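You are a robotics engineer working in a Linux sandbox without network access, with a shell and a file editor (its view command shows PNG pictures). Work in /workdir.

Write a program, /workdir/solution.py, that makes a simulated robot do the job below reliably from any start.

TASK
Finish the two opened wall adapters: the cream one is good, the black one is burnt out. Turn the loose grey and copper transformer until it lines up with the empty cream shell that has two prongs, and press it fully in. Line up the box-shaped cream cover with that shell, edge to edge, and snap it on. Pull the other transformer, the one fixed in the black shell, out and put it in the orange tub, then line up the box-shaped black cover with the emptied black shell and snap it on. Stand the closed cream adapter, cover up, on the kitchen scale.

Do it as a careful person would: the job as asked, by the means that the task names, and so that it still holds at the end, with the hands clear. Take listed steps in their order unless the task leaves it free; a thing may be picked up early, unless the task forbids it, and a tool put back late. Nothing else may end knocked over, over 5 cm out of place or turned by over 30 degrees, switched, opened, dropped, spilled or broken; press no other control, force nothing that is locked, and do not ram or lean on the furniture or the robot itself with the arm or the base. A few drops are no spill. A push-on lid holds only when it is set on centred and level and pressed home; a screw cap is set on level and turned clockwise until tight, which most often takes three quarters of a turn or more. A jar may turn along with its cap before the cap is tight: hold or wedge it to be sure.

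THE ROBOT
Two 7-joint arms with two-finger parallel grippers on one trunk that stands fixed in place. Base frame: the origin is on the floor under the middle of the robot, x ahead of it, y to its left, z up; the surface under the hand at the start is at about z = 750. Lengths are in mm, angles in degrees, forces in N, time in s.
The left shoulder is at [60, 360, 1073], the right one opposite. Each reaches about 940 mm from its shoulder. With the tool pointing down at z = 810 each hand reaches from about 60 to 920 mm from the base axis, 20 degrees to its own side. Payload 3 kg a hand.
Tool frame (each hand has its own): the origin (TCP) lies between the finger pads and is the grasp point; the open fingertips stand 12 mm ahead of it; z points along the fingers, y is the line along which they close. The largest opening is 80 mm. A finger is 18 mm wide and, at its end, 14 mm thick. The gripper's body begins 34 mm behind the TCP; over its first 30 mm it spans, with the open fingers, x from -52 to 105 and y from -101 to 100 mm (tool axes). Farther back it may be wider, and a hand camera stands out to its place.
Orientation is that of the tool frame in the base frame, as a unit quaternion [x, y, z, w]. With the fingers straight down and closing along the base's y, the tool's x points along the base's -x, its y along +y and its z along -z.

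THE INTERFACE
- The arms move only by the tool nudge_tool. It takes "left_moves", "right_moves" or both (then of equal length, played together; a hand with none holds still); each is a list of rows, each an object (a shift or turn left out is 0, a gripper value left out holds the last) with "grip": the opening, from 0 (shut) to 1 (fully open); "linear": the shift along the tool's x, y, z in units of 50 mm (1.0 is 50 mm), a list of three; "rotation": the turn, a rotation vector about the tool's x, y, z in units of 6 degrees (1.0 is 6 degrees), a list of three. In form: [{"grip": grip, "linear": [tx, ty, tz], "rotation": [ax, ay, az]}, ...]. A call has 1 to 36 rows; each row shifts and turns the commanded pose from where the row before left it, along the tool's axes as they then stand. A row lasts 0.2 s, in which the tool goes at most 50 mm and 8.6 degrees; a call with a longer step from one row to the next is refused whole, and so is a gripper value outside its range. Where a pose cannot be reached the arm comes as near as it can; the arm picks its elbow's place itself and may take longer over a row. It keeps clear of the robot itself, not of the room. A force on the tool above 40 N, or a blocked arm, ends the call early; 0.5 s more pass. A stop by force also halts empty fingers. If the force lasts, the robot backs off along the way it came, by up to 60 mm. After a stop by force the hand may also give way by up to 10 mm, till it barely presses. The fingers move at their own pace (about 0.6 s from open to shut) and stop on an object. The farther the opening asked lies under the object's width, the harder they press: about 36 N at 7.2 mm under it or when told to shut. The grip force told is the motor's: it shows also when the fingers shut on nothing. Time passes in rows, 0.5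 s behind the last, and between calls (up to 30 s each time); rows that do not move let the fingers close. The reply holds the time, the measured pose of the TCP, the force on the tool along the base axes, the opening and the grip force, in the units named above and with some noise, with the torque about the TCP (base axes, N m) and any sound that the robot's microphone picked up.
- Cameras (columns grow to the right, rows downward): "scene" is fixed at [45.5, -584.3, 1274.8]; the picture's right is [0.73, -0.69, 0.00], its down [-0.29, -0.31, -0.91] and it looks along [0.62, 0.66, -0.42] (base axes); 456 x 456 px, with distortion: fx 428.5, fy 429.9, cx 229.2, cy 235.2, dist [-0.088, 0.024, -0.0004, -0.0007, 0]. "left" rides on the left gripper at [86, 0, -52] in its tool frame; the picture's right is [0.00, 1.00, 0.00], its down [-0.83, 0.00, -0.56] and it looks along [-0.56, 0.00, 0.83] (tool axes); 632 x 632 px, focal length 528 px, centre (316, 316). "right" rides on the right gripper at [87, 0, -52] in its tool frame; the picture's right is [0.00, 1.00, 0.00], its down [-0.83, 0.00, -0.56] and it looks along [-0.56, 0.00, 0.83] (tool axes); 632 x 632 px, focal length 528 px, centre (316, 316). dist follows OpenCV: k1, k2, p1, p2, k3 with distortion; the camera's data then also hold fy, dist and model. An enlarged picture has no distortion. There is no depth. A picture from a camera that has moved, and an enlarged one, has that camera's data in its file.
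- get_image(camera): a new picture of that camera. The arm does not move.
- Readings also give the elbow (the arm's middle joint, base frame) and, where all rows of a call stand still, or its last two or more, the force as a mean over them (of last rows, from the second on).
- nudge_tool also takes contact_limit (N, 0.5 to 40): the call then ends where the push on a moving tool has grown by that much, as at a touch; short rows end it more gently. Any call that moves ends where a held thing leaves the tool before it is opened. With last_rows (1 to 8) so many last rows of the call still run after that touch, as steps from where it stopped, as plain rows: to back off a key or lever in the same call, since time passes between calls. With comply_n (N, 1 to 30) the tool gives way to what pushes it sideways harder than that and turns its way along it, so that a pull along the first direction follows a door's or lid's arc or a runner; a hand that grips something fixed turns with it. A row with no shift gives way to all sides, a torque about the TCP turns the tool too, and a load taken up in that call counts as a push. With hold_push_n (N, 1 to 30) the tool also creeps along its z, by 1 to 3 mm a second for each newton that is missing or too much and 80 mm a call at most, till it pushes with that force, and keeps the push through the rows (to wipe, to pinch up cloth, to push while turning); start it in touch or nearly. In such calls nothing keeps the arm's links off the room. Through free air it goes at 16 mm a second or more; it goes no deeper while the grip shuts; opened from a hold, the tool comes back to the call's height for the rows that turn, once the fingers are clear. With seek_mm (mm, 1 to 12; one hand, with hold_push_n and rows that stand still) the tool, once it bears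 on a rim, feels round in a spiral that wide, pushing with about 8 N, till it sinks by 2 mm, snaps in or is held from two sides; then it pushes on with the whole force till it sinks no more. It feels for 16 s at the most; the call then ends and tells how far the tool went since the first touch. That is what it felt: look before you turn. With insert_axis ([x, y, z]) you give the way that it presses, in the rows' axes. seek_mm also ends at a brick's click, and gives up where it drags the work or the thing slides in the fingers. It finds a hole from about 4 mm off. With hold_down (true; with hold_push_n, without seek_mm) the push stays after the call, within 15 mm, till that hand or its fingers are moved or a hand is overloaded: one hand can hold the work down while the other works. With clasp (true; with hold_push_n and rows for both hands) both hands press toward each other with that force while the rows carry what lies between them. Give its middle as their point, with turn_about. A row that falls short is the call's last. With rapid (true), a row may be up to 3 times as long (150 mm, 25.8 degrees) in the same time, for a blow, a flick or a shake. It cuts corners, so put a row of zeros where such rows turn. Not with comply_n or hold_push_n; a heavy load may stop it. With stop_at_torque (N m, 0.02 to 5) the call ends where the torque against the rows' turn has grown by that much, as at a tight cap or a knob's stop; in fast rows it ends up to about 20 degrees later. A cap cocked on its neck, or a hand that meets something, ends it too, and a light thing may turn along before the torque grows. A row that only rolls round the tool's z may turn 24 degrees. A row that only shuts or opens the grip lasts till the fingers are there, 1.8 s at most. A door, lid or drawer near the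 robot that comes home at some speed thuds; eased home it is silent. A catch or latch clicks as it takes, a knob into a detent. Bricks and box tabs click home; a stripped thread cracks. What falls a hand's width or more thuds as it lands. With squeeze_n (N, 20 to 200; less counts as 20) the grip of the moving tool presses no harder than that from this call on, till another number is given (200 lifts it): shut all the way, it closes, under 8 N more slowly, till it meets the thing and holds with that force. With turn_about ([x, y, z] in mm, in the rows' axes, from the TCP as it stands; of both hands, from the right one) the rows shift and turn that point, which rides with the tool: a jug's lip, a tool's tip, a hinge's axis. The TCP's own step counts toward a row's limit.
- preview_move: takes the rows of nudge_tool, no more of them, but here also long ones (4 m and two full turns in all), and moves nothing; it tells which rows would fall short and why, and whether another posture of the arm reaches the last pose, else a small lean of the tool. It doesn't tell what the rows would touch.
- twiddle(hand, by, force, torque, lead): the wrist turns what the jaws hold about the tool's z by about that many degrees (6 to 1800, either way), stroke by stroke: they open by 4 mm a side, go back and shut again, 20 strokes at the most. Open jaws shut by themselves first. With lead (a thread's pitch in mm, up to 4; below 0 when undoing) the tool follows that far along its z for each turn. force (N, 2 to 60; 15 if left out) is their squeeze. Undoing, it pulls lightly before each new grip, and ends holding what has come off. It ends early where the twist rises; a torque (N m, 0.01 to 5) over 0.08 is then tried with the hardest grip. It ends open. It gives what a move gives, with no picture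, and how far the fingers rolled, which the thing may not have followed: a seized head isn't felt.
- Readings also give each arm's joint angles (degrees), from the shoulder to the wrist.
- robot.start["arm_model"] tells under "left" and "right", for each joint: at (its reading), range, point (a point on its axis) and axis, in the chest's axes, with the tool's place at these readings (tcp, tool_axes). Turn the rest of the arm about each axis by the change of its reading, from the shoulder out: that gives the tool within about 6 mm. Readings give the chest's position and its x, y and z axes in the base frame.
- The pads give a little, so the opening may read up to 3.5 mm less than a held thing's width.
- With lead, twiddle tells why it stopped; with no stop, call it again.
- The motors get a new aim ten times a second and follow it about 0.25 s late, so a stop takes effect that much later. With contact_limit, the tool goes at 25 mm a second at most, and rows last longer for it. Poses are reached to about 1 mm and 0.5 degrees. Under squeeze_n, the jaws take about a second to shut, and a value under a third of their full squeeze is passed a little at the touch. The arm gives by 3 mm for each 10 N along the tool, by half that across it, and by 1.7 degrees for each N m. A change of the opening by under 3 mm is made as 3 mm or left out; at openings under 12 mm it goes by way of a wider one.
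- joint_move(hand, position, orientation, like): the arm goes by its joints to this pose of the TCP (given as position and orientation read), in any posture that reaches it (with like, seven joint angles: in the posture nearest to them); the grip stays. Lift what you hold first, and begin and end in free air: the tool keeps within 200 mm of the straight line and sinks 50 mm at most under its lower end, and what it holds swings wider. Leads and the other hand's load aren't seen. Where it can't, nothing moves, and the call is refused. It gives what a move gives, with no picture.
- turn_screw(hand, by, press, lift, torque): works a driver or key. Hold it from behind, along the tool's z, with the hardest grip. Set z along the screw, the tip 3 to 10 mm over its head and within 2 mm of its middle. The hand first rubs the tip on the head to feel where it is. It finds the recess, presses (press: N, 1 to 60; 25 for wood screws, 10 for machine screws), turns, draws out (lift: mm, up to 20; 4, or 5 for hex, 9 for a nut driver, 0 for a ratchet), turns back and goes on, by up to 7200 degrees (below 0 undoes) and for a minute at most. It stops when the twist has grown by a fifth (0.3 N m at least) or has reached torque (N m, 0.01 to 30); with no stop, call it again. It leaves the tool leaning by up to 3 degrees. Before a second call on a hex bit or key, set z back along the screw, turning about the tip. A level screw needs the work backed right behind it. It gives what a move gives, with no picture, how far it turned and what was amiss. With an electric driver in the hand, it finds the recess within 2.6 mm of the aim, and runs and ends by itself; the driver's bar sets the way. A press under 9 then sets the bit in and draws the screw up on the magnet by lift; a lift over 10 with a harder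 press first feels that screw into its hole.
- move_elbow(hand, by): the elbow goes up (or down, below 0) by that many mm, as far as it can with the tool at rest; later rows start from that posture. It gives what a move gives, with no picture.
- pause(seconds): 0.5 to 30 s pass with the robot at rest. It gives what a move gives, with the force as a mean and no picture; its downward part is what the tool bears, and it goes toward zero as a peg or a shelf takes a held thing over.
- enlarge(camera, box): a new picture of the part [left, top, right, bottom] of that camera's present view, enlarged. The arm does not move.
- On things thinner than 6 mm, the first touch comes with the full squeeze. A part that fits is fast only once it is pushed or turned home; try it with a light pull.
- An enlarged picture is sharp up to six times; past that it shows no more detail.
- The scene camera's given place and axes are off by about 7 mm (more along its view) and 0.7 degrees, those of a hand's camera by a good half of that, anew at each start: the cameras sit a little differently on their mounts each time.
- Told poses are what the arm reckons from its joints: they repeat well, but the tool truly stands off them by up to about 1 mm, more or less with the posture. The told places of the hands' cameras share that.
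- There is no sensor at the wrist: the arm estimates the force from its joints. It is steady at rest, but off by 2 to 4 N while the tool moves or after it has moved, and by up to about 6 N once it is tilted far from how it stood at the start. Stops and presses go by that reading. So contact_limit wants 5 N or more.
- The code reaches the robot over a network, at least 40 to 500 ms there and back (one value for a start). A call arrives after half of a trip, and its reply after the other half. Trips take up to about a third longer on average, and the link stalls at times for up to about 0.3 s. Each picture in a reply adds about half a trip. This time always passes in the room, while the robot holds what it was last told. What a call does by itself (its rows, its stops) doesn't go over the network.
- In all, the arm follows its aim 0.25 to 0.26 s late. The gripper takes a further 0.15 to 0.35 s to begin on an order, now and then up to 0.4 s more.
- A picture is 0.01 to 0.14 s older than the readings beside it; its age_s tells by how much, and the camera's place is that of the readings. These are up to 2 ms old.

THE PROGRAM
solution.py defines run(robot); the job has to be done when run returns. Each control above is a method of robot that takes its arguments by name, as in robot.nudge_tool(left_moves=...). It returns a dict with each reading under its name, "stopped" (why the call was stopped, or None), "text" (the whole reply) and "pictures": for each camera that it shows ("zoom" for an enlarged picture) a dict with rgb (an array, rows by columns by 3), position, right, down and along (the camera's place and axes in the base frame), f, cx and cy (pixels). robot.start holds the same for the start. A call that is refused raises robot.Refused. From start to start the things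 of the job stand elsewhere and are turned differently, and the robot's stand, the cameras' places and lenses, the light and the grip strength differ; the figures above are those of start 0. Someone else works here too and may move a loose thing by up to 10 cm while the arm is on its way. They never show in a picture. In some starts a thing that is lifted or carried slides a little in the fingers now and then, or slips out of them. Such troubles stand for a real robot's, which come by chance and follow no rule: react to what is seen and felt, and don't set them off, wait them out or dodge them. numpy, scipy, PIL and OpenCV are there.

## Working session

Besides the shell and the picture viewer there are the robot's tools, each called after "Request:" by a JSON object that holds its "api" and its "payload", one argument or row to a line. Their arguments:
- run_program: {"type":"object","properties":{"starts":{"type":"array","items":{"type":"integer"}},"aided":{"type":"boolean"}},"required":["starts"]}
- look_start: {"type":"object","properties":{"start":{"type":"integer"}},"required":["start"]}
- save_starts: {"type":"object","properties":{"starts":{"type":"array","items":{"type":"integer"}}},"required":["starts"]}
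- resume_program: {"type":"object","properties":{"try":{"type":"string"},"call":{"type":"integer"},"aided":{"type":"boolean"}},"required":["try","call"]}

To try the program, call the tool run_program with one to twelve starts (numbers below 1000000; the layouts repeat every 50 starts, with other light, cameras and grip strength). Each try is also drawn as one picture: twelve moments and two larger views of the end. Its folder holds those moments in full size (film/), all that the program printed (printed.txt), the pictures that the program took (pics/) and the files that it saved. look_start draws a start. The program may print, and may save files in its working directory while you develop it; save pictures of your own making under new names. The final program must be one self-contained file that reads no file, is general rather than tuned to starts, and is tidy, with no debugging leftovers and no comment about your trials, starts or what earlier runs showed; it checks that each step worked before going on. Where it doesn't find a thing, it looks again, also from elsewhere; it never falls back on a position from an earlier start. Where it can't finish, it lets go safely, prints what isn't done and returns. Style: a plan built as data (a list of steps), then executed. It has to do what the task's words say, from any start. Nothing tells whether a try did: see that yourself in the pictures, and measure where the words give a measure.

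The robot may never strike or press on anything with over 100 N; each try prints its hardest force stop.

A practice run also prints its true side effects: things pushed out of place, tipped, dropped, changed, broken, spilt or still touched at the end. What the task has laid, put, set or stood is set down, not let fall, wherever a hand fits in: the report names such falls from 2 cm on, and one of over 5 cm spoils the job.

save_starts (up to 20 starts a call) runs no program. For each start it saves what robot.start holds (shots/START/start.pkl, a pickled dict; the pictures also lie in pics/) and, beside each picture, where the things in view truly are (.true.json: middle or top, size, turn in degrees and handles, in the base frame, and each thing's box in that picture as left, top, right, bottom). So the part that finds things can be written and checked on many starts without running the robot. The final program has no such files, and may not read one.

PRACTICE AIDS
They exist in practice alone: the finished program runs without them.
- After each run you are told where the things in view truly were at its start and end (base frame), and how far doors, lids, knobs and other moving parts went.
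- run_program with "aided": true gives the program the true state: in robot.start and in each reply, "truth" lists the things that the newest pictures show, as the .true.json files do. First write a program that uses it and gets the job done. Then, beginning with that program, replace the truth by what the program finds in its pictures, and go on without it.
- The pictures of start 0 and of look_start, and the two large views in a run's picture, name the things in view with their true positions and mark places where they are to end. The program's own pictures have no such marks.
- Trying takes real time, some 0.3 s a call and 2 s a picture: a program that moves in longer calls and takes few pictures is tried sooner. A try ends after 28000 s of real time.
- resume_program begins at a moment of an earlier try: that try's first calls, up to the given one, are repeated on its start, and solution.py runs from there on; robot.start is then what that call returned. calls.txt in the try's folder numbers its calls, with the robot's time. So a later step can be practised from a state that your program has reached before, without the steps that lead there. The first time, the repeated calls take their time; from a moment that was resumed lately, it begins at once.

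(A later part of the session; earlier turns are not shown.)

View /workdir/my/m.png

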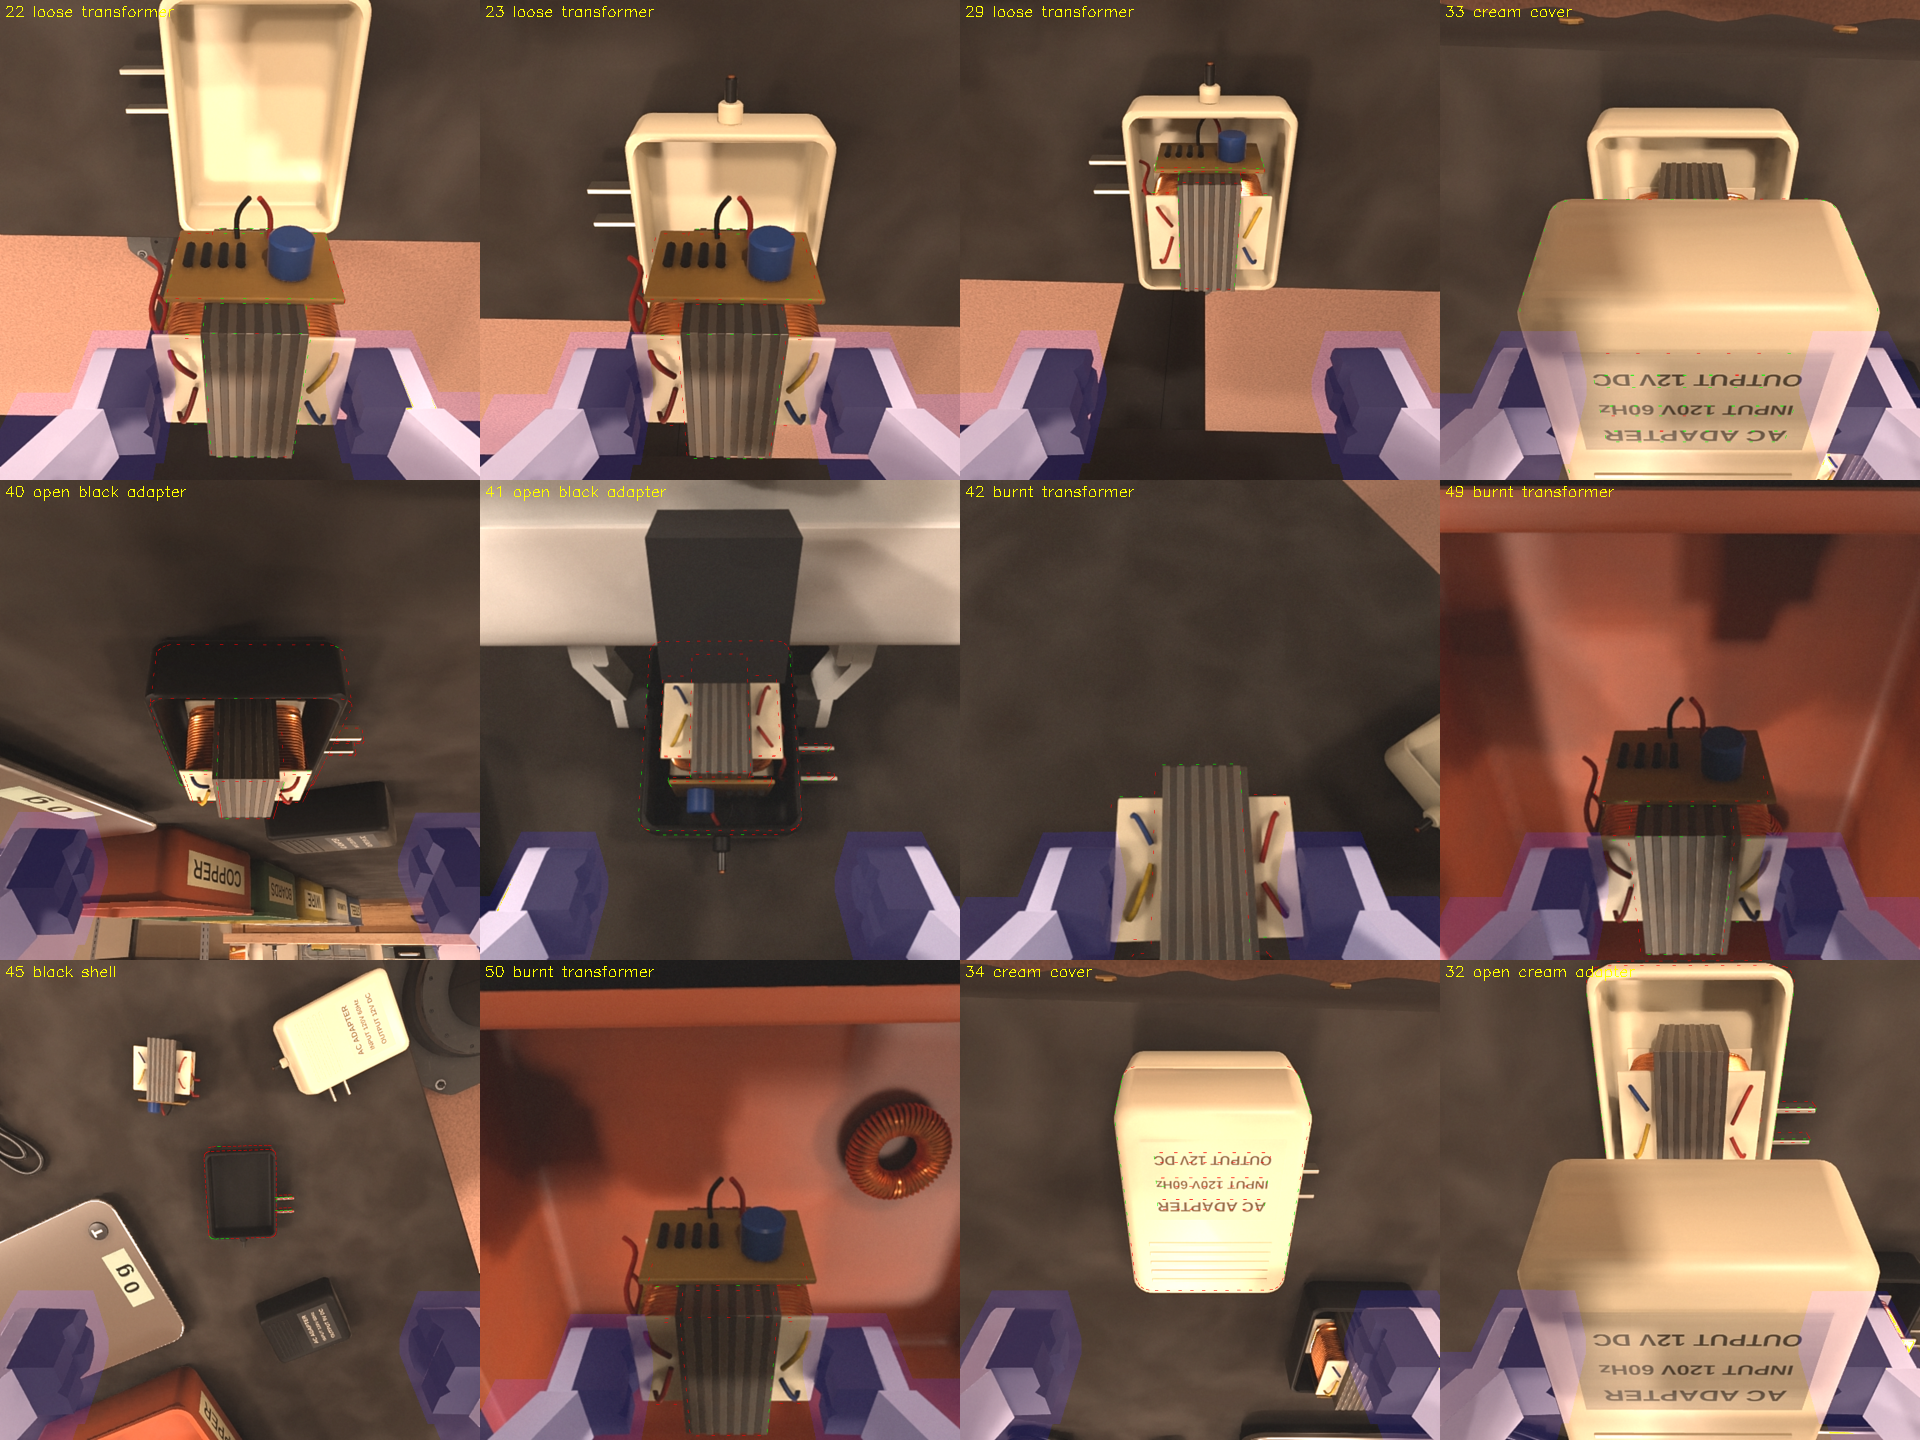

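```bash
cd /workdir && ls && cat build.sh && wc -l src/* && cat src/a_geometry.py src/b_shapes.py
```

```text
__pycache__
ba.pkl
ba.py
build.sh
devlib.py
geo.py
lay.py
mode.txt
mont.py
my
pics
runs
shots
solution.py
src
start0
t1.py
t2.py
t3.py
t4.py
t5.py
t6.py
t7.py
t8.py
t9.py
vis.py
vt.py
#!/bin/sh
cd /workdir
if [ "$1" = final ]; then cat src/[a-y]_*.py > solution.py; else cat src/[a-z]_*.py > solution.py; fi
python -c "import solution" && wc -l solution.py
   78 src/a_geometry.py
  168 src/b_shapes.py
  291 src/c_vision.py
  127 src/d_arms.py
  125 src/e_bench.py
  310 src/f_worker.py
  218 src/g_job.py
   78 src/z_dev.py
 1395 total
"""Finish two opened wall adapters with a two-armed robot.

The job is the list PLAN at the end of this file. Things are found by fitting solid models to
the hand cameras' pictures, and every grasp and every set-down begins with a fresh look.
Lengths are in mm, angles in degrees, forces in N. Poses are 4 x 4 matrices in the base frame.
"""
import functools
import itertools
from dataclasses import dataclass, field

import cv2
import numpy as np
from scipy.optimize import least_squares, linear_sum_assignment
from scipy.spatial import ConvexHull
from scipy.spatial.transform import Rotation

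TABLE = 750.0


class Trouble(Exception):
    """An action did not work out; it may be tried again."""


# ---------------------------------------------------------------------------------------- poses

def shift(x=0.0, y=0.0, z=0.0):
    pose = np.eye(4)
    pose[:3, 3] = x, y, z
    return pose


def turn(x=0.0, y=0.0, z=0.0):
    """The pose of a rotation vector."""
    pose = np.eye(4)
    pose[:3, :3] = cv2.Rodrigues(np.radians([x, y, z]).astype(float))[0]
    return pose


def twist(values):
    return shift(*values[:3]) @ turn(*values[3:])


def invert(pose):
    return np.linalg.inv(pose)


def transform(pose, points):
    return points @ pose[:3, :3].T + pose[:3, 3]


def rotation_vector(pose):
    return Rotation.from_matrix(pose[:3, :3]).as_rotvec(degrees=True)


def heading(pose):
    """The turn about the vertical, read from the pose's y axis."""
    return np.degrees(np.arctan2(-pose[0, 1], pose[1, 1]))


def lean(pose):
    return np.degrees(np.arccos(np.clip(pose[2, 2], -1, 1)))


def apart(a, b):
    """The distance and the angle between two poses."""
    return np.linalg.norm(a[:3, 3] - b[:3, 3]), np.linalg.norm(rotation_vector(invert(a) @ b))


def within(a, b, distance, angle):
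    d, t = apart(a, b)
    return d <= distance and t <= angle


def pointing_down(yaw=0.0, tilt=0.0):
    """Fingers down. At yaw 0 the camera is on the robot's side; a positive tilt raises it."""
    return turn(z=yaw) @ turn(y=180 + tilt)


# --------------------------------------------------------------------------------------- shapes

MAT = (56, 47, 40)
CREAM = (205, 175, 138)
BLACK = (35, 32, 29)


class Solid:
    """A convex piece of one colour. The edges of traced pieces are looked for in pictures.

    A piece with a depth stands for the mouth of a hollow that reaches down that far.
    """

    def __init__(self, corners, colour=(0, 0, 0), traced=True, depth=0.0):
        self.corners = np.array(corners, float)
        self.colour = np.array(colour, float)
        self.traced, self.depth = traced, depth
        self.hull = ConvexHull(self.corners)
        self.planes = np.unique(self.hull.equations.round(5), axis=0)

    def edge_pieces(self, length):
        """Short pieces of the edges: middle, half length as a vector, the two faces' normals."""
        normals = self.hull.equations[:, :3]
        for face, (vertices, neighbours) in enumerate(zip(self.hull.simplices, self.hull.neighbors)):
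            for k, other in enumerate(neighbours):
                a, b = self.corners[np.delete(vertices, k)]
                size = np.linalg.norm(b - a)
                if other > face and size > 1.3 and normals[face] @ normals[other] < 0.9999:
                    count = int(np.ceil(size / length))
                    for i in range(count):
                        yield (a + (b - a) * (i + 0.5) / count, (b - a) / count / 2,
                               normals[face], normals[other])


class Shape:
    """A thing's model. Its origin is the middle of its underside; it is gripped along its x.

    It looks much the same after a half turn about the point (0, pivot).
    """

    def __init__(self, solids, piece=5.0, pivot=0.0):
        self.solids, self.pivot = solids, pivot
        self.corners = np.vstack([s.corners for s in solids])
        self.low, self.high = self.corners.min(0), self.corners.max(0)
        self.edges = np.array([e for s in solids if s.traced for e in s.edge_pieces(piece)])

    def joined(self, other, pose, traced=True):
        """This shape with another one fixed to it at a pose in this one's frame."""
        return Shape(self.solids + [Solid(transform(pose, s.corners), s.colour, s.traced and traced)
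                                    for s in other.solids], pivot=other.pivot)


def box(x, y, z, colour=(0, 0, 0), **options):
    return Solid(list(itertools.product(x, y, z)), colour, **options)


def rounded(levels, colour, centre=(0, 0), **options):
    """A piece with rounded corners; each level is (z, half width, half length, corner radius)."""
    arc = np.radians([0, 30, 60, 90])
    return Solid([(centre[0] + sx * (hx - r + r * np.cos(a)), centre[1] + sy * (hy - r + r * np.sin(a)), z)
                  for z, hx, hy, r in levels for a in arc for sx in (-1, 1) for sy in (-1, 1)],
                 colour, **options)


def patch(hx, hy, r, z, colour, **options):
    """A mark on a level face."""
    return rounded([(z - 0.2, hx, hy, r), (z, hx, hy, r)], colour, **options)


def wire(a, b, z, colour):
    return Solid([(x + dx, y + dy, h) for x, y in (a, b) for dx in (-0.6, 0.6) for dy in (-0.6, 0.6)
                  for h in (z, z + 1.2)], colour, traced=False)


def transformer_shape():
    flange, red = (200, 170, 132), (135, 48, 35)
    return Shape([
        box((-10.6, 10.6), (-23.1, 23.1), (0, 37.9), (90, 77, 66)),
        box((-22.1, 22.1), (-16.2, 16.2), (31.8, 33), flange),
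        box((-22, 22), (-16, 16), (5, 6.2), (130, 105, 80), traced=False),
        rounded([(z, 20.5, 14.5, 6) for z in (6.2, 31.8)], (205, 115, 62), traced=False),
        box((-18.8, 18.8), (23.3, 24.8), (5, 29.8), (125, 84, 44)),
        Solid([(8.5 + 4.6 * np.cos(a), y, 19.5 + 4.6 * np.sin(a)) for a in np.arange(8) * np.pi / 4
               for y in (24.8, 33.3)], (42, 52, 82), traced=False),
        wire((-18, 11.5), (-13, 4.5), 33, red), wire((-13, 0), (-18, -11.5), 33, red),
        wire((18, 11.5), (13, 0), 33, (165, 120, 40)), wire((13, -4.5), (18, -11.5), 33, (50, 52, 72))])


def shell_shape(colour, inside):
    prongs = [box((-47, -30), (y - 0.8, y + 0.8), (8, 14.2), (128, 112, 95)) for y in (5.65, 18.35)]
    return Shape([
        rounded([(0, 29, 39, 3.3), (2.3, 31, 41, 5.3), (21.5, 31, 41, 5.3)], colour),
        patch(28, 38, 3.5, 21.55, inside, traced=False),
        box((-3.5, 3.5), (40, 47), (8, 15), colour, traced=False), *prongs])


def cover_shape(colour, label, ink, pivot):
    lines = [box((-17.8, 17.8), (y - h, y + h), (30, 30.1), ink)
             for y, h in ((-4.37, 1.95), (-13.16, 1.55), (-22, 1.7))]
    return Shape([
        rounded([(0, 31, 41, 5.7), (26, 29.3, 39.4, 5.7), (29, 27.9, 38, 4.7), (30, 26, 36, 2.7)], colour),
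        box((-22.1, 22.1), (-29.2, 1), (29.9, 30.05), label), *lines], pivot=pivot)


TRANSFORMER = transformer_shape()
CREAM_SHELL = shell_shape(CREAM, (170, 145, 110))
BLACK_SHELL = shell_shape(BLACK, (27, 24, 22))
CREAM_COVER = cover_shape(CREAM, (195, 168, 132), (150, 126, 98), pivot=0.0)
BLACK_COVER = cover_shape(BLACK, (50, 45, 41), (97, 86, 74), pivot=-13.2)
TUB = Shape([rounded([(0, 77, 94, 10), (60, 82.5, 100, 12)], (105, 48, 32), traced=False),
             rounded([(z, 86, 103.3, 16) for z in (61, 65)], (150, 75, 50)),
             patch(80, 97.2, 10, 65.05, (120, 55, 37), traced=False, depth=60)], piece=14)
SCALE = Shape([rounded([(0, 83, 108, 18), (16, 85, 110, 20), (18, 83.5, 108.5, 19)], (205, 188, 175)),
               patch(29, 13, 0.5, 18.05, (150, 145, 115), centre=(0, -86)),
               patch(9, 9, 8.9, 18.05, (80, 70, 64), centre=(55, -86))], piece=14)

TRANSFORMER_SEAT = shift(z=3)   # in a shell's frame
COVER_SEAT = shift(z=22)
TUB_FLOOR = 5.0
SCALE_PAN = shift(0, 18, 18)


def gripper_boxes(opening):
    """The gripper as boxes in the tool frame, (x range, y range, z range) each; fingers first."""
    gap = opening / 2
    finger = [((-9, 9), (gap, gap + 14), (-6, 12)), ((-10, 10), (gap + 2, gap + 24), (-23, -5)),
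              ((-10, 10), (gap + 10, gap + 28), (-35, -21))]
    fingers = [(x, (s * y[0], s * y[1]), z) for s in (-1, 1) for x, y, z in finger]
    return fingers + [((-19, 19), (-101, 101), (-60, -34)), ((-27, 27), (-101, 101), (-92, -60)),
                      ((-31, 31), (-90, 90), (-108, -92)), ((-44, 44), (-44, 44), (-250, -108)),
                      ((-52, -30), (-16, 16), (-85, -45)), ((30, 85), (-6, 6), (-92, -66)),
                      ((76, 108), (-13, 13), (-80, -48))]


def box_frame(ranges):
    """Points along the edges of a box."""
    lines = [np.linspace(a, b, int(abs(b - a) / 7) + 2) for a, b in ranges]
    return np.vstack([list(itertools.product(*[lines[k] if k == along else ranges[k] for k in range(3)]))
                      for along in range(3)])


@functools.cache
def gripper_frame(opening):
    return np.vstack([box_frame(ranges) for ranges in gripper_boxes(opening)])


def cast(origin, rays, placed):
    """Follow rays into placed shapes: the depth, colour and index of what each ray meets."""
    depth = np.full(len(rays), np.inf)
    colour = np.tile(np.array(MAT, float), (len(rays), 1))
    owner = np.full(len(rays), -1)
    for index, (shape, pose) in enumerate(placed):
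        start, local = transform(invert(pose), origin), rays @ pose[:3, :3]
        to_middle = (shape.low + shape.high) / 2 - start
        miss = np.linalg.norm(np.cross(local, to_middle), axis=1) / np.linalg.norm(local, axis=1)
        near = np.flatnonzero(miss < np.linalg.norm(shape.high - shape.low) / 2)
        for solid in shape.solids if len(near) else ():
            slope = local[near] @ solid.planes[:, :3].T + 1e-12
            reach = -(solid.planes[:, :3] @ start + solid.planes[:, 3]) / slope
            entries = np.where(slope < 0, reach, -np.inf)
            entry = entries.max(1)
            hit = (entry > 0) & (entry < np.where(slope > 0, reach, np.inf).min(1)) & (entry < depth[near])
            upward = solid.planes[entries[hit].argmax(1), :3] @ pose[2, :3]
            depth[near[hit]], owner[near[hit]] = entry[hit], index
            colour[near[hit]] = solid.colour * (0.58 + 0.42 * upward[:, None])
    return depth, colour, owner
```

```bash
cd /workdir && cat src/c_vision.py src/d_arms.py
```

```text
# --------------------------------------------------------------------------------------- vision

# Freedoms of a pose: 0 to 2 are along its x, y and z, 3 to 5 about them.
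ON_TABLE = (0, 1, 5)
LEVEL = (0, 1, 2, 5)
SLIDING = (1, 2, 3)
HELD = (0, 1, 2, 3, 5)
ALL_FREEDOMS = tuple(range(6))
HUE = 2.5


def told_camera(picture):
    pose = np.eye(4)
    pose[:3] = np.column_stack([picture[key] for key in ("right", "down", "along", "position")])
    return pose


class View:
    """One picture of a hand camera."""

    def __init__(self, picture, tool, opening, mount):
        self.rgb = np.asarray(picture["rgb"], np.float32)
        self.focal = picture["f"]
        self.centre = np.array([picture["cx"], picture["cy"]]) - 0.5
        self.told, self.tool, self.opening = told_camera(picture), tool, opening
        self.remount(mount)

    def remount(self, mount):
        """Apply the correction of the camera's told place, and mark what the fingers hide."""
        self.camera = self.told @ mount
        self.origin = self.camera[:3, 3]
        self.open_view = np.ones(self.rgb.shape[:2], np.float32)
        for ranges in gripper_boxes(self.opening)[:6]:
            corners = transform(self.tool, np.array(list(itertools.product(*ranges)), float))
            cv2.fillConvexPoly(self.open_view, cv2.convexHull(self.project(corners).astype(np.int32)), 0)
        self.open_view = cv2.erode(self.open_view, np.ones((21, 21)))

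    def project(self, points, camera=None):
        camera = self.camera if camera is None else camera
        local = (points - camera[:3, 3]) @ camera[:3, :3]
        return self.centre + self.focal * local[..., :2] / np.maximum(local[..., 2:], 1.0)

    def rays(self, pixels):
        """Rays scaled so that a distance along them is the depth in the picture."""
        return np.column_stack([(pixels - self.centre) / self.focal, np.ones(len(pixels))]) @ self.camera[:3, :3].T

    def depth(self, points):
        return (points - self.origin) @ self.camera[:3, 2]

    def sample(self, pixels, image=None):
        image = self.rgb if image is None else image
        grid = np.clip(pixels, -9, 9999).astype(np.float32).reshape(pixels.shape[0], -1, 2)
        values = cv2.remap(image, grid, None, cv2.INTER_LINEAR)
        return values.reshape(pixels.shape[:-1] + image.shape[2:])

    def sees(self, pixels):
        return self.sample(pixels, self.open_view) > 0.99

    def plan_view(self, xs, ys, z, cell, others):
        """The level plane at height z seen from above (rows along y), and where nothing hides it."""
        unhidden = self.open_view.copy()
        for shape, pose in others:
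            corners = transform(pose, shape.corners)
            if self.depth(corners).min() > 20:
                outline = cv2.convexHull(self.project(corners).astype(np.int32))
                cv2.fillConvexPoly(unhidden, outline, 0)
                cv2.polylines(unhidden, [outline], True, 0, 15)
        pixels = self.project(np.stack([*np.meshgrid(xs, ys), np.full((len(ys), len(xs)), z)], -1))
        blur = 0.4 * cell * self.focal / max(self.origin[2] - z, 80)
        return self.sample(pixels, cv2.GaussianBlur(self.rgb, (0, 0), blur)), self.sample(pixels, unhidden) > 0.99

    def covered(self, z, cell):
        """Grid lines over the part of the plane at height z that the picture shows well."""
        rays = self.rays(np.array(list(itertools.product(np.linspace(0, self.rgb.shape[0], 5), repeat=2))))
        drop = self.origin[2] - z
        spots = self.origin[:2] + rays[:, :2] * (drop / np.maximum(-rays[:, 2:], 0.45))
        return [np.arange(a, b, cell) for a, b in zip(spots.min(0), spots.max(0))]


def stepped(pose, freedoms, values):
    """A pose moved in its own axes along some of its six freedoms."""
    full = np.zeros(6)
    full[list(freedoms)] = values
    return pose @ twist(full)


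class Outline:
    """The edges that a placed shape should show, and the picture's contrast across each of them."""

    def __init__(self, view, shape, pose, others, reach):
        self.view, self.pose = view, pose
        middle, half, first, second = shape.edges.transpose(1, 0, 2)
        toward = transform(invert(pose), view.origin) - middle
        faces = np.stack([(first * toward).sum(1) > 0, (second * toward).sum(1) > 0])
        keep = (faces[0] != faces[1]) | (faces[0] & ((first * second).sum(1) < 0.3))
        middle, half = middle[keep], half[keep]
        points = transform(pose, middle)
        pixels = view.project(points)
        along = view.project(transform(pose, middle + half)) - pixels
        length = np.linalg.norm(along, axis=1) + 1e-6
        across = along[:, ::-1] * [1, -1] / length[:, None]
        probes = np.vstack([pixels + 0.7 * across, pixels - 0.7 * across])
        depth, colour, owner = cast(view.origin, view.rays(probes), [(shape, pose), *others])
        depth, colour, owner = depth.reshape(2, -1), colour.reshape(2, -1, 3), owner.reshape(2, -1)
        step = colour[0] - colour[1]
        contrast = np.linalg.norm(step, axis=1) / np.linalg.norm(colour.mean(0), axis=1)
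        keep = ((depth.min(0) > view.depth(points) - 4) & (owner == 0).any(0) & (contrast > 0.25)
                & (length > 1) & view.sees(pixels + along) & view.sees(pixels - along))
        self.points, self.pixels, self.across = middle[keep], pixels[keep], across[keep]
        self.length = 2 * np.linalg.norm(half[keep], axis=1)
        if keep.sum() < 8:
            raise Trouble("too little of the thing is in view")
        self.scale = view.focal / np.median(view.depth(points[keep]))
        span = int(max(reach * self.scale, 3)) + 3
        self.offsets = np.arange(-span, span + 1)
        grid = (self.pixels[:, None, None] + self.offsets[:, None, None] * self.across[:, None, None]
                + np.linspace(-0.8, 0.8, 7)[:, None] * along[keep][:, None, None])
        unit = np.abs(step[keep]) / np.abs(step[keep]).sum(1, keepdims=True)
        profile = np.einsum("nsc,nc->ns", view.sample(grid).mean(2), unit).astype(np.float32)
        slope = np.gradient(cv2.GaussianBlur(profile, (7, 1), 0.9), axis=1) * np.sign(step[keep].sum(1))[:, None]
        level = profile[:, span - 3:span + 4].mean(1, keepdims=True) + 10
        self.response = slope / level / (0.25 * contrast[keep][:, None])

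    def misfit(self, pose, camera=None):
        """How far across its edge each point moves, in pixels, with another pose or camera."""
        return ((self.view.project(transform(pose, self.points), camera) - self.pixels) * self.across).sum(1)

    def best_on_grid(self, freedoms, ranges):
        """The pose, out of a grid along three freedoms, whose edges meet the most contrast."""
        moves = np.array([self.misfit(stepped(self.pose, freedoms, step)) for step in np.eye(3)])
        grid = np.array(list(itertools.product(*[np.linspace(-r, r, 15) for r in ranges])))
        width = 2 * int(0.5 * self.scale * ranges[0] / 7) + 1
        support = cv2.dilate(np.tanh(2 * self.response).astype(np.float32), np.ones((1, width)))
        columns = np.clip(np.rint(grid @ moves).astype(int) - self.offsets[0], 0, len(self.offsets) - 1)
        total = support[np.arange(len(self.points)), columns] @ self.length / self.length.sum()
        total -= 0.02 * ((grid / ranges) ** 2).sum(1)
        return stepped(self.pose, freedoms, grid[total.argmax()])

    def peaks(self):
        """Where across each edge the picture has its step, and how far to trust that."""
        inner = self.response[:, 3:-3]
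        column = (inner * (1 - 0.3 * (self.offsets[3:-3] / self.offsets[-4]) ** 2)).argmax(1) + 3
        a, b, c = (self.response[np.arange(len(column)), column + k] for k in (-1, 0, 1))
        is_peak = (b >= a) & (b >= c) & (b > 0.1)
        offset = self.offsets[column] + np.where(is_peak, 0.5 * (a - c) / np.minimum(a - 2 * b + c, -1e-6), 0)
        return offset, is_peak * np.tanh(2 * b) * self.length / self.length.max()

    def refined(self, freedoms):
        """The best fitting pose, and the share of the edges that it finds in the picture."""
        offset, trust = self.peaks()
        moves = np.array([self.misfit(stepped(self.pose, freedoms, 0.1 * s)) * 10 for s in np.eye(len(freedoms))]).T
        step = np.zeros(len(freedoms))
        for softness in (3.0, 2.0, 1.2, 0.8, 0.8):
            weight = trust / (1 + ((moves @ step - offset) / softness) ** 2)
            step = np.linalg.solve(moves.T @ (weight[:, None] * moves) + 0.5 * np.eye(len(step)),
                                   moves.T @ (weight * offset))
        found = (np.abs(moves @ step - offset) < max(1.0, 0.5 * self.scale)) & (trust > 0)
        return stepped(self.pose, freedoms, step), self.length @ found / self.length.sum()


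def fit(view, shape, pose, others, coarse=ON_TABLE, fine=ON_TABLE, ranges=(6.0, 6.0, 7.0)):
    """Draw a roughly known pose onto the picture's edges; gives it and the share of edges found."""
    size = np.abs(shape.corners[:, :2]).max()
    outline = Outline(view, shape, pose, others, ranges[0] + size * np.radians(ranges[2]))
    pose = outline.best_on_grid(coarse, np.array(ranges))
    for reach in (1.6, 1.0, 0.8):
        pose, share = Outline(view, shape, pose, others, reach).refined(fine)
    return pose, share


def tones(rgb):
    """Colours on a logarithmic scale, with their hue brought out."""
    logs = np.log(np.asarray(rgb, np.float32) + 12)
    grey = logs.mean(-1, keepdims=True)
    return grey + HUE * (logs - grey)


def likeness(view, shape, pose, others):
    """How well the picture's colours follow the placed shape's (up to 1), and the share in view."""
    hull = cv2.convexHull(view.project(transform(pose, shape.corners)).astype(np.float32))
    pitch = max(np.sqrt(cv2.contourArea(hull) / 3000), 1.0)
    low, high = hull[:, 0].min(0) - 6 * pitch, hull[:, 0].max(0) + 6 * pitch
    pixels = np.stack(np.meshgrid(*[np.arange(a, b, pitch) for a, b in zip(low, high)]), -1)
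    _, colour, owner = cast(view.origin, view.rays(pixels.reshape(-1, 2)), [(shape, pose), *others])
    own = (owner == 0).reshape(pixels.shape[:2])
    seen = view.sees(pixels)
    near = (cv2.dilate(own.astype(np.uint8), np.ones((9, 9))) > 0) & seen
    if (own & seen).sum() < 100:
        return 0.0, 0.0
    shown = view.sample(pixels, cv2.GaussianBlur(view.rgb, (0, 0), 0.4 * pitch))
    drawn = colour.reshape(shown.shape)
    a, b = (tones(cv2.GaussianBlur(image.astype(np.float32), (0, 0), 0.7))[near] for image in (drawn, shown))
    a, b = a - a.mean(0), b - b.mean(0)
    gain = np.sqrt((b * b).sum() / (a * a).sum())
    match = (a * b).sum() / np.sqrt((a * a).sum() * (b * b).sum() + 1e-9)
    return match * min(1.0, 1.8 * gain, 2.2 / gain), (own & seen).sum() * pitch ** 2 / cv2.contourArea(hull)


def candidates(view, shape, resting, others, count):
    """Poses at which a resting shape, shifted and turned on the table, resembles the picture."""
    resting = shift(*-resting[:2, 3]) @ resting
    corners = transform(resting, shape.corners)
    top = corners[:, 2].max() - 3
    cell = (np.linalg.norm(corners[:, :2], axis=1).max() + 3) / 24
    axis = np.arange(-48.5, 49) * cell / 2
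    above = np.array([0, 0, 5000.0])
    spots = np.stack([*np.meshgrid(axis, axis), np.full((98, 98), top)], -1)
    drawn = cast(above, spots.reshape(-1, 3) - above, [(shape, resting)])[1].reshape(98, 98, 3).astype(np.float32)
    drawn = tones(cv2.GaussianBlur(cv2.resize(drawn, (49, 49), interpolation=cv2.INTER_AREA), (0, 0), 0.6))
    xs, ys = view.covered(top, cell)
    shown, seen = view.plan_view(xs, ys, top, cell, others)
    if seen.sum() < 400:
        return
    shown = tones(np.where(seen[..., None], shown, np.percentile(shown[seen], 35, axis=0)))
    disc = (np.hypot(*np.mgrid[-24:25, -24:25]) <= 24).astype(np.float32)
    mean = cv2.filter2D(shown, -1, disc / disc.sum())
    spread = np.sqrt((cv2.filter2D(shown * shown, -1, disc / disc.sum()) - mean * mean).sum(2) + 0.02)
    padded = cv2.copyMakeBorder(shown, 24, 24, 24, 24, cv2.BORDER_REFLECT_101)
    yaws, scores = np.arange(0, 360, 10), []
    for yaw in yaws:
        pattern = cv2.warpAffine(drawn, cv2.getRotationMatrix2D((24, 24), -float(yaw), 1), (49, 49),
                                 borderMode=cv2.BORDER_REPLICATE)
        pattern = (pattern - pattern[disc > 0].mean(0)) * disc[..., None]
        scores.append(cv2.matchTemplate(padded, pattern / np.linalg.norm(pattern), cv2.TM_CCORR))
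    best, which = np.max(scores, 0) * seen / spread / np.sqrt(disc.sum()), np.argmax(scores, 0)
    for _ in range(count):
        row, column = np.unravel_index(best.argmax(), best.shape)
        if best[row, column] < 0.25:
            return
        yield best[row, column], shift(xs[column], ys[row]) @ turn(z=yaws[which[row, column]]) @ resting
        cv2.circle(best, (int(column), int(row)), 14, 0, -1)


@dataclass
class Match:
    """A shape's fitted pose, how well it explains the picture (up to 1), and its share in view."""
    pose: np.ndarray
    score: float = 0.0
    visible: float = 0.0


def examine(view, shape, pose, others, **options):
    try:
        pose, share = fit(view, shape, pose, others, **options)
    except Trouble:
        return Match(pose)
    alike, visible = likeness(view, shape, pose, others)
    return Match(pose, 0.5 * (alike + share), visible)


def examine_both_ways(view, shape, pose, others, doubt=0.0, **options):
    """The better match of a pose and of its half turn; the half turn has to win by the doubt."""
    first = examine(view, shape, pose, others, **options)
    second = examine(view, shape, first.pose @ shift(y=2 * shape.pivot) @ turn(z=180), others, **options)
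    return second if second.score > first.score + doubt else first


def search(views, shape, resting, others):
    """The likeliest matches of a resting shape anywhere in some pictures, the best one first."""
    leads = [(worth, view, pose) for view in views for worth, pose in candidates(view, shape, resting, others, 3)]
    leads.sort(key=lambda lead: -lead[0])
    matches = []
    for _, view, pose in leads[:3 + len(views)]:
        match = examine_both_ways(view, shape, pose, others, fine=LEVEL)
        ray = match.pose[:3, 3] - view.origin
        match.pose = shift(*ray * (resting[2, 3] - match.pose[2, 3]) / ray[2]) @ match.pose
        match.score *= min(1.0, 0.3 + 0.8 * match.visible)
        matches.append(match)
    return sorted(matches, key=lambda match: -match.score)


def calibrated(views, shape, pose, others):
    """The camera's mount and the thing's pose that best suit several views, and the misfit in pixels."""
    fits = [fit(view, shape, pose, others, ranges=(10.0, 10.0, 7.0))[0] for view in views]
    fits = [fit(view, shape, rough, others, fine=ALL_FREEDOMS, ranges=(2.0, 2.0, 1.0))[0]
            for view, rough in zip(views, fits)]
    outlines = [Outline(view, shape, own, others, 1.0) for view, own in zip(views, fits)]
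    offsets, trust = (np.concatenate(part) for part in zip(*[outline.peaks() for outline in outlines]))

    def misfits(values):
        mount, moved = twist(values[:6]), stepped(pose, ON_TABLE, values[6:])
        return np.concatenate([outline.misfit(moved, outline.view.told @ mount) for outline in outlines]) - offsets

    def residuals(values):
        return np.concatenate([np.sqrt(trust) * misfits(values), values[:6] / [4, 4, 4, 0.5, 0.5, 0.5]])

    values = least_squares(residuals, np.zeros(9), loss="soft_l1").x
    values = least_squares(residuals, values, loss="cauchy", f_scale=0.8).x
    return twist(values[:6]), stepped(pose, ON_TABLE, values[6:]), np.median(np.abs(misfits(values))[trust > 0])


# ----------------------------------------------------------------------------------------- arms

class Hand:
    """One arm: its latest readings, what it holds, what it can reach, and its straight moves."""

    def __init__(self, arms, name, start):
        self.arms, self.name = arms, name
        self.side = 1 if name == "right" else -1
        self.shoulder = np.add(start["chest position"], start["arm_model"][name]["point"][0])
        self.rest = shift(400, -480 * self.side, 1050) @ pointing_down()
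        self.mount = np.eye(4)
        self.load = None      # the thing held
        self.hold = None      # the tool's pose in that thing's frame
        self.shunned = []     # poses that it has failed to get to
        self.read(start)
        self.lens = invert(self.pose) @ told_camera(start["pictures"][name])

    def read(self, reply):
        self.pose = shift(*reply[f"{self.name}_position"])
        self.pose[:3, :3] = Rotation.from_quat(reply[f"{self.name}_orientation"]).as_matrix()
        self.opening = reply[f"{self.name}_gripper_width"]
        self.force = np.array(reply[f"{self.name}_wrist_force"])
        if self.load:
            self.load.pose = self.pose @ invert(self.hold)

    def look(self):
        picture = self.arms.call("get_image", camera=self.name)["pictures"][self.name]
        return View(picture, self.pose, self.opening, self.mount)

    def bearing(self, point):
        return np.degrees(np.arctan2(point[1] - self.shoulder[1], point[0] - self.shoulder[0]))

    def roll(self, pose):
        """How far the wrist is rolled at a pose."""
        return (self.side * (heading(pose) - self.bearing(pose[:3, 3])) + 135) % 360 - 135

    def facing(self, point, distance, roll, tilt):
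        """The pose from which the camera looks straight at a point."""
        down = pointing_down(self.bearing(point) + self.side * roll, tilt)
        return shift(*point) @ down @ shift(*-self.lens[:3, 3] - distance * self.lens[:3, 2])

    def strain(self, pose):
        """How near a pose is to the arm's limits: 0 when it is easy, infinite when out of reach."""
        wrist = pose[:3, 3] - 207 * pose[:3, 2] - self.shoulder
        along = wrist @ pose[:3, 2]
        stretch = np.hypot(along, np.linalg.norm(wrist - along * pose[:3, 2]) - 88)
        roll = abs(self.roll(pose) - 45) / 147
        if not 130 < stretch < 705 or roll > 1:
            return np.inf
        across = max(0.0, self.side * pose[1, 3] + 50) / 150
        failed = sum(within(pose, other, 80, 10) for other in self.shunned)
        return (max(0.0, stretch - 620) / 60) ** 2 + 2 * roll ** 6 + across ** 2 + 5 * failed

    def path(self, goal, pace):
        """Poses along the straight way to a goal, turning the way round that the wrist allows."""
        ends = self.pose, goal
        yaws = [self.bearing(pose[:3, 3]) + self.side * self.roll(pose) for pose in ends]
        leaning, last = (turn(z=-yaw) @ shift(*-pose[:3, 3]) @ pose for yaw, pose in zip(yaws, ends))
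        bend = rotation_vector(invert(leaning) @ last)
        way, swing = goal[:3, 3] - self.pose[:3, 3], yaws[1] - yaws[0]
        count = int(max(np.linalg.norm(way) / pace, np.hypot(swing, np.linalg.norm(bend)) / 7.5)) + 1
        return [shift(*self.pose[:3, 3] + f * way) @ turn(z=yaws[0] + f * swing) @ leaning @ turn(*f * bend)
                for f in np.linspace(0, 1, count + 1)]

    def command(self, rows, **options):
        reply = self.arms.call("nudge_tool", **{f"{self.name}_moves": rows}, **options)
        if self.load and self.opening < self.load.grip.width - 12:
            thing, self.load = self.load, None
            thing.astray = True
            raise Trouble(f"the {thing.name} slipped out of the fingers")
        return reply

    def move(self, goal, pace=None, touch=None):
        """Go straight to a pose. Given a force, stop at such a touch; tells whether there was one."""
        options = {"contact_limit": touch} if touch else {}
        for _ in range(6):
            path = self.path(goal, pace or (20.0 if self.load else 40.0))
            rows = [{"linear": (step[:3, 3] / 50).tolist(), "rotation": (rotation_vector(step) / 6).tolist()}
                    for step in (invert(a) @ b for a, b in zip(path, path[1:]))]
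            reply = self.command(rows[:36], **options)
            stop = reply["stopped"]
            if stop and "as much as was asked" in reply["text"]:
                return True
            if stop and "left the tool" not in reply["text"]:
                break
            if not stop and len(rows) <= 36:
                if "out of reach" in reply["text"] and not within(self.pose, goal, 6, 3):
                    break
                return False
        self.shunned.append(goal)
        raise Trouble(f"the {self.name} hand did not get where it was sent ({stop or 'out of reach'})")

    def set_opening(self, opening):
        """Move the fingers, and wait until they stand still."""
        self.command([{"grip": opening / 80}])
        for _ in range(4):
            before = self.opening
            if abs(before - opening) < 1.5:
                return
            self.command([{}] * 2)
            if abs(self.opening - before) < 0.3:
                return


class Arms:
    """The robot's controls, with both hands and the sounds heard so far."""

    def __init__(self, robot):
        self.robot = robot
        self.sounds = ""
        self.right, self.left = self.hands = [Hand(self, name, robot.start) for name in ("right", "left")]

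    def other(self, hand):
        return self.left if hand is self.right else self.right

    def call(self, control, **arguments):
        try:
            reply = getattr(self.robot, control)(**arguments)
        except self.robot.Refused as refusal:
            raise Trouble(f"{control} was refused ({refusal})") from refusal
        self.sounds += "".join(line for line in reply["text"].splitlines() if line.startswith("heard"))
        if "left_position" in reply:
            for hand in self.hands:
                hand.read(reply)
        return reply
```

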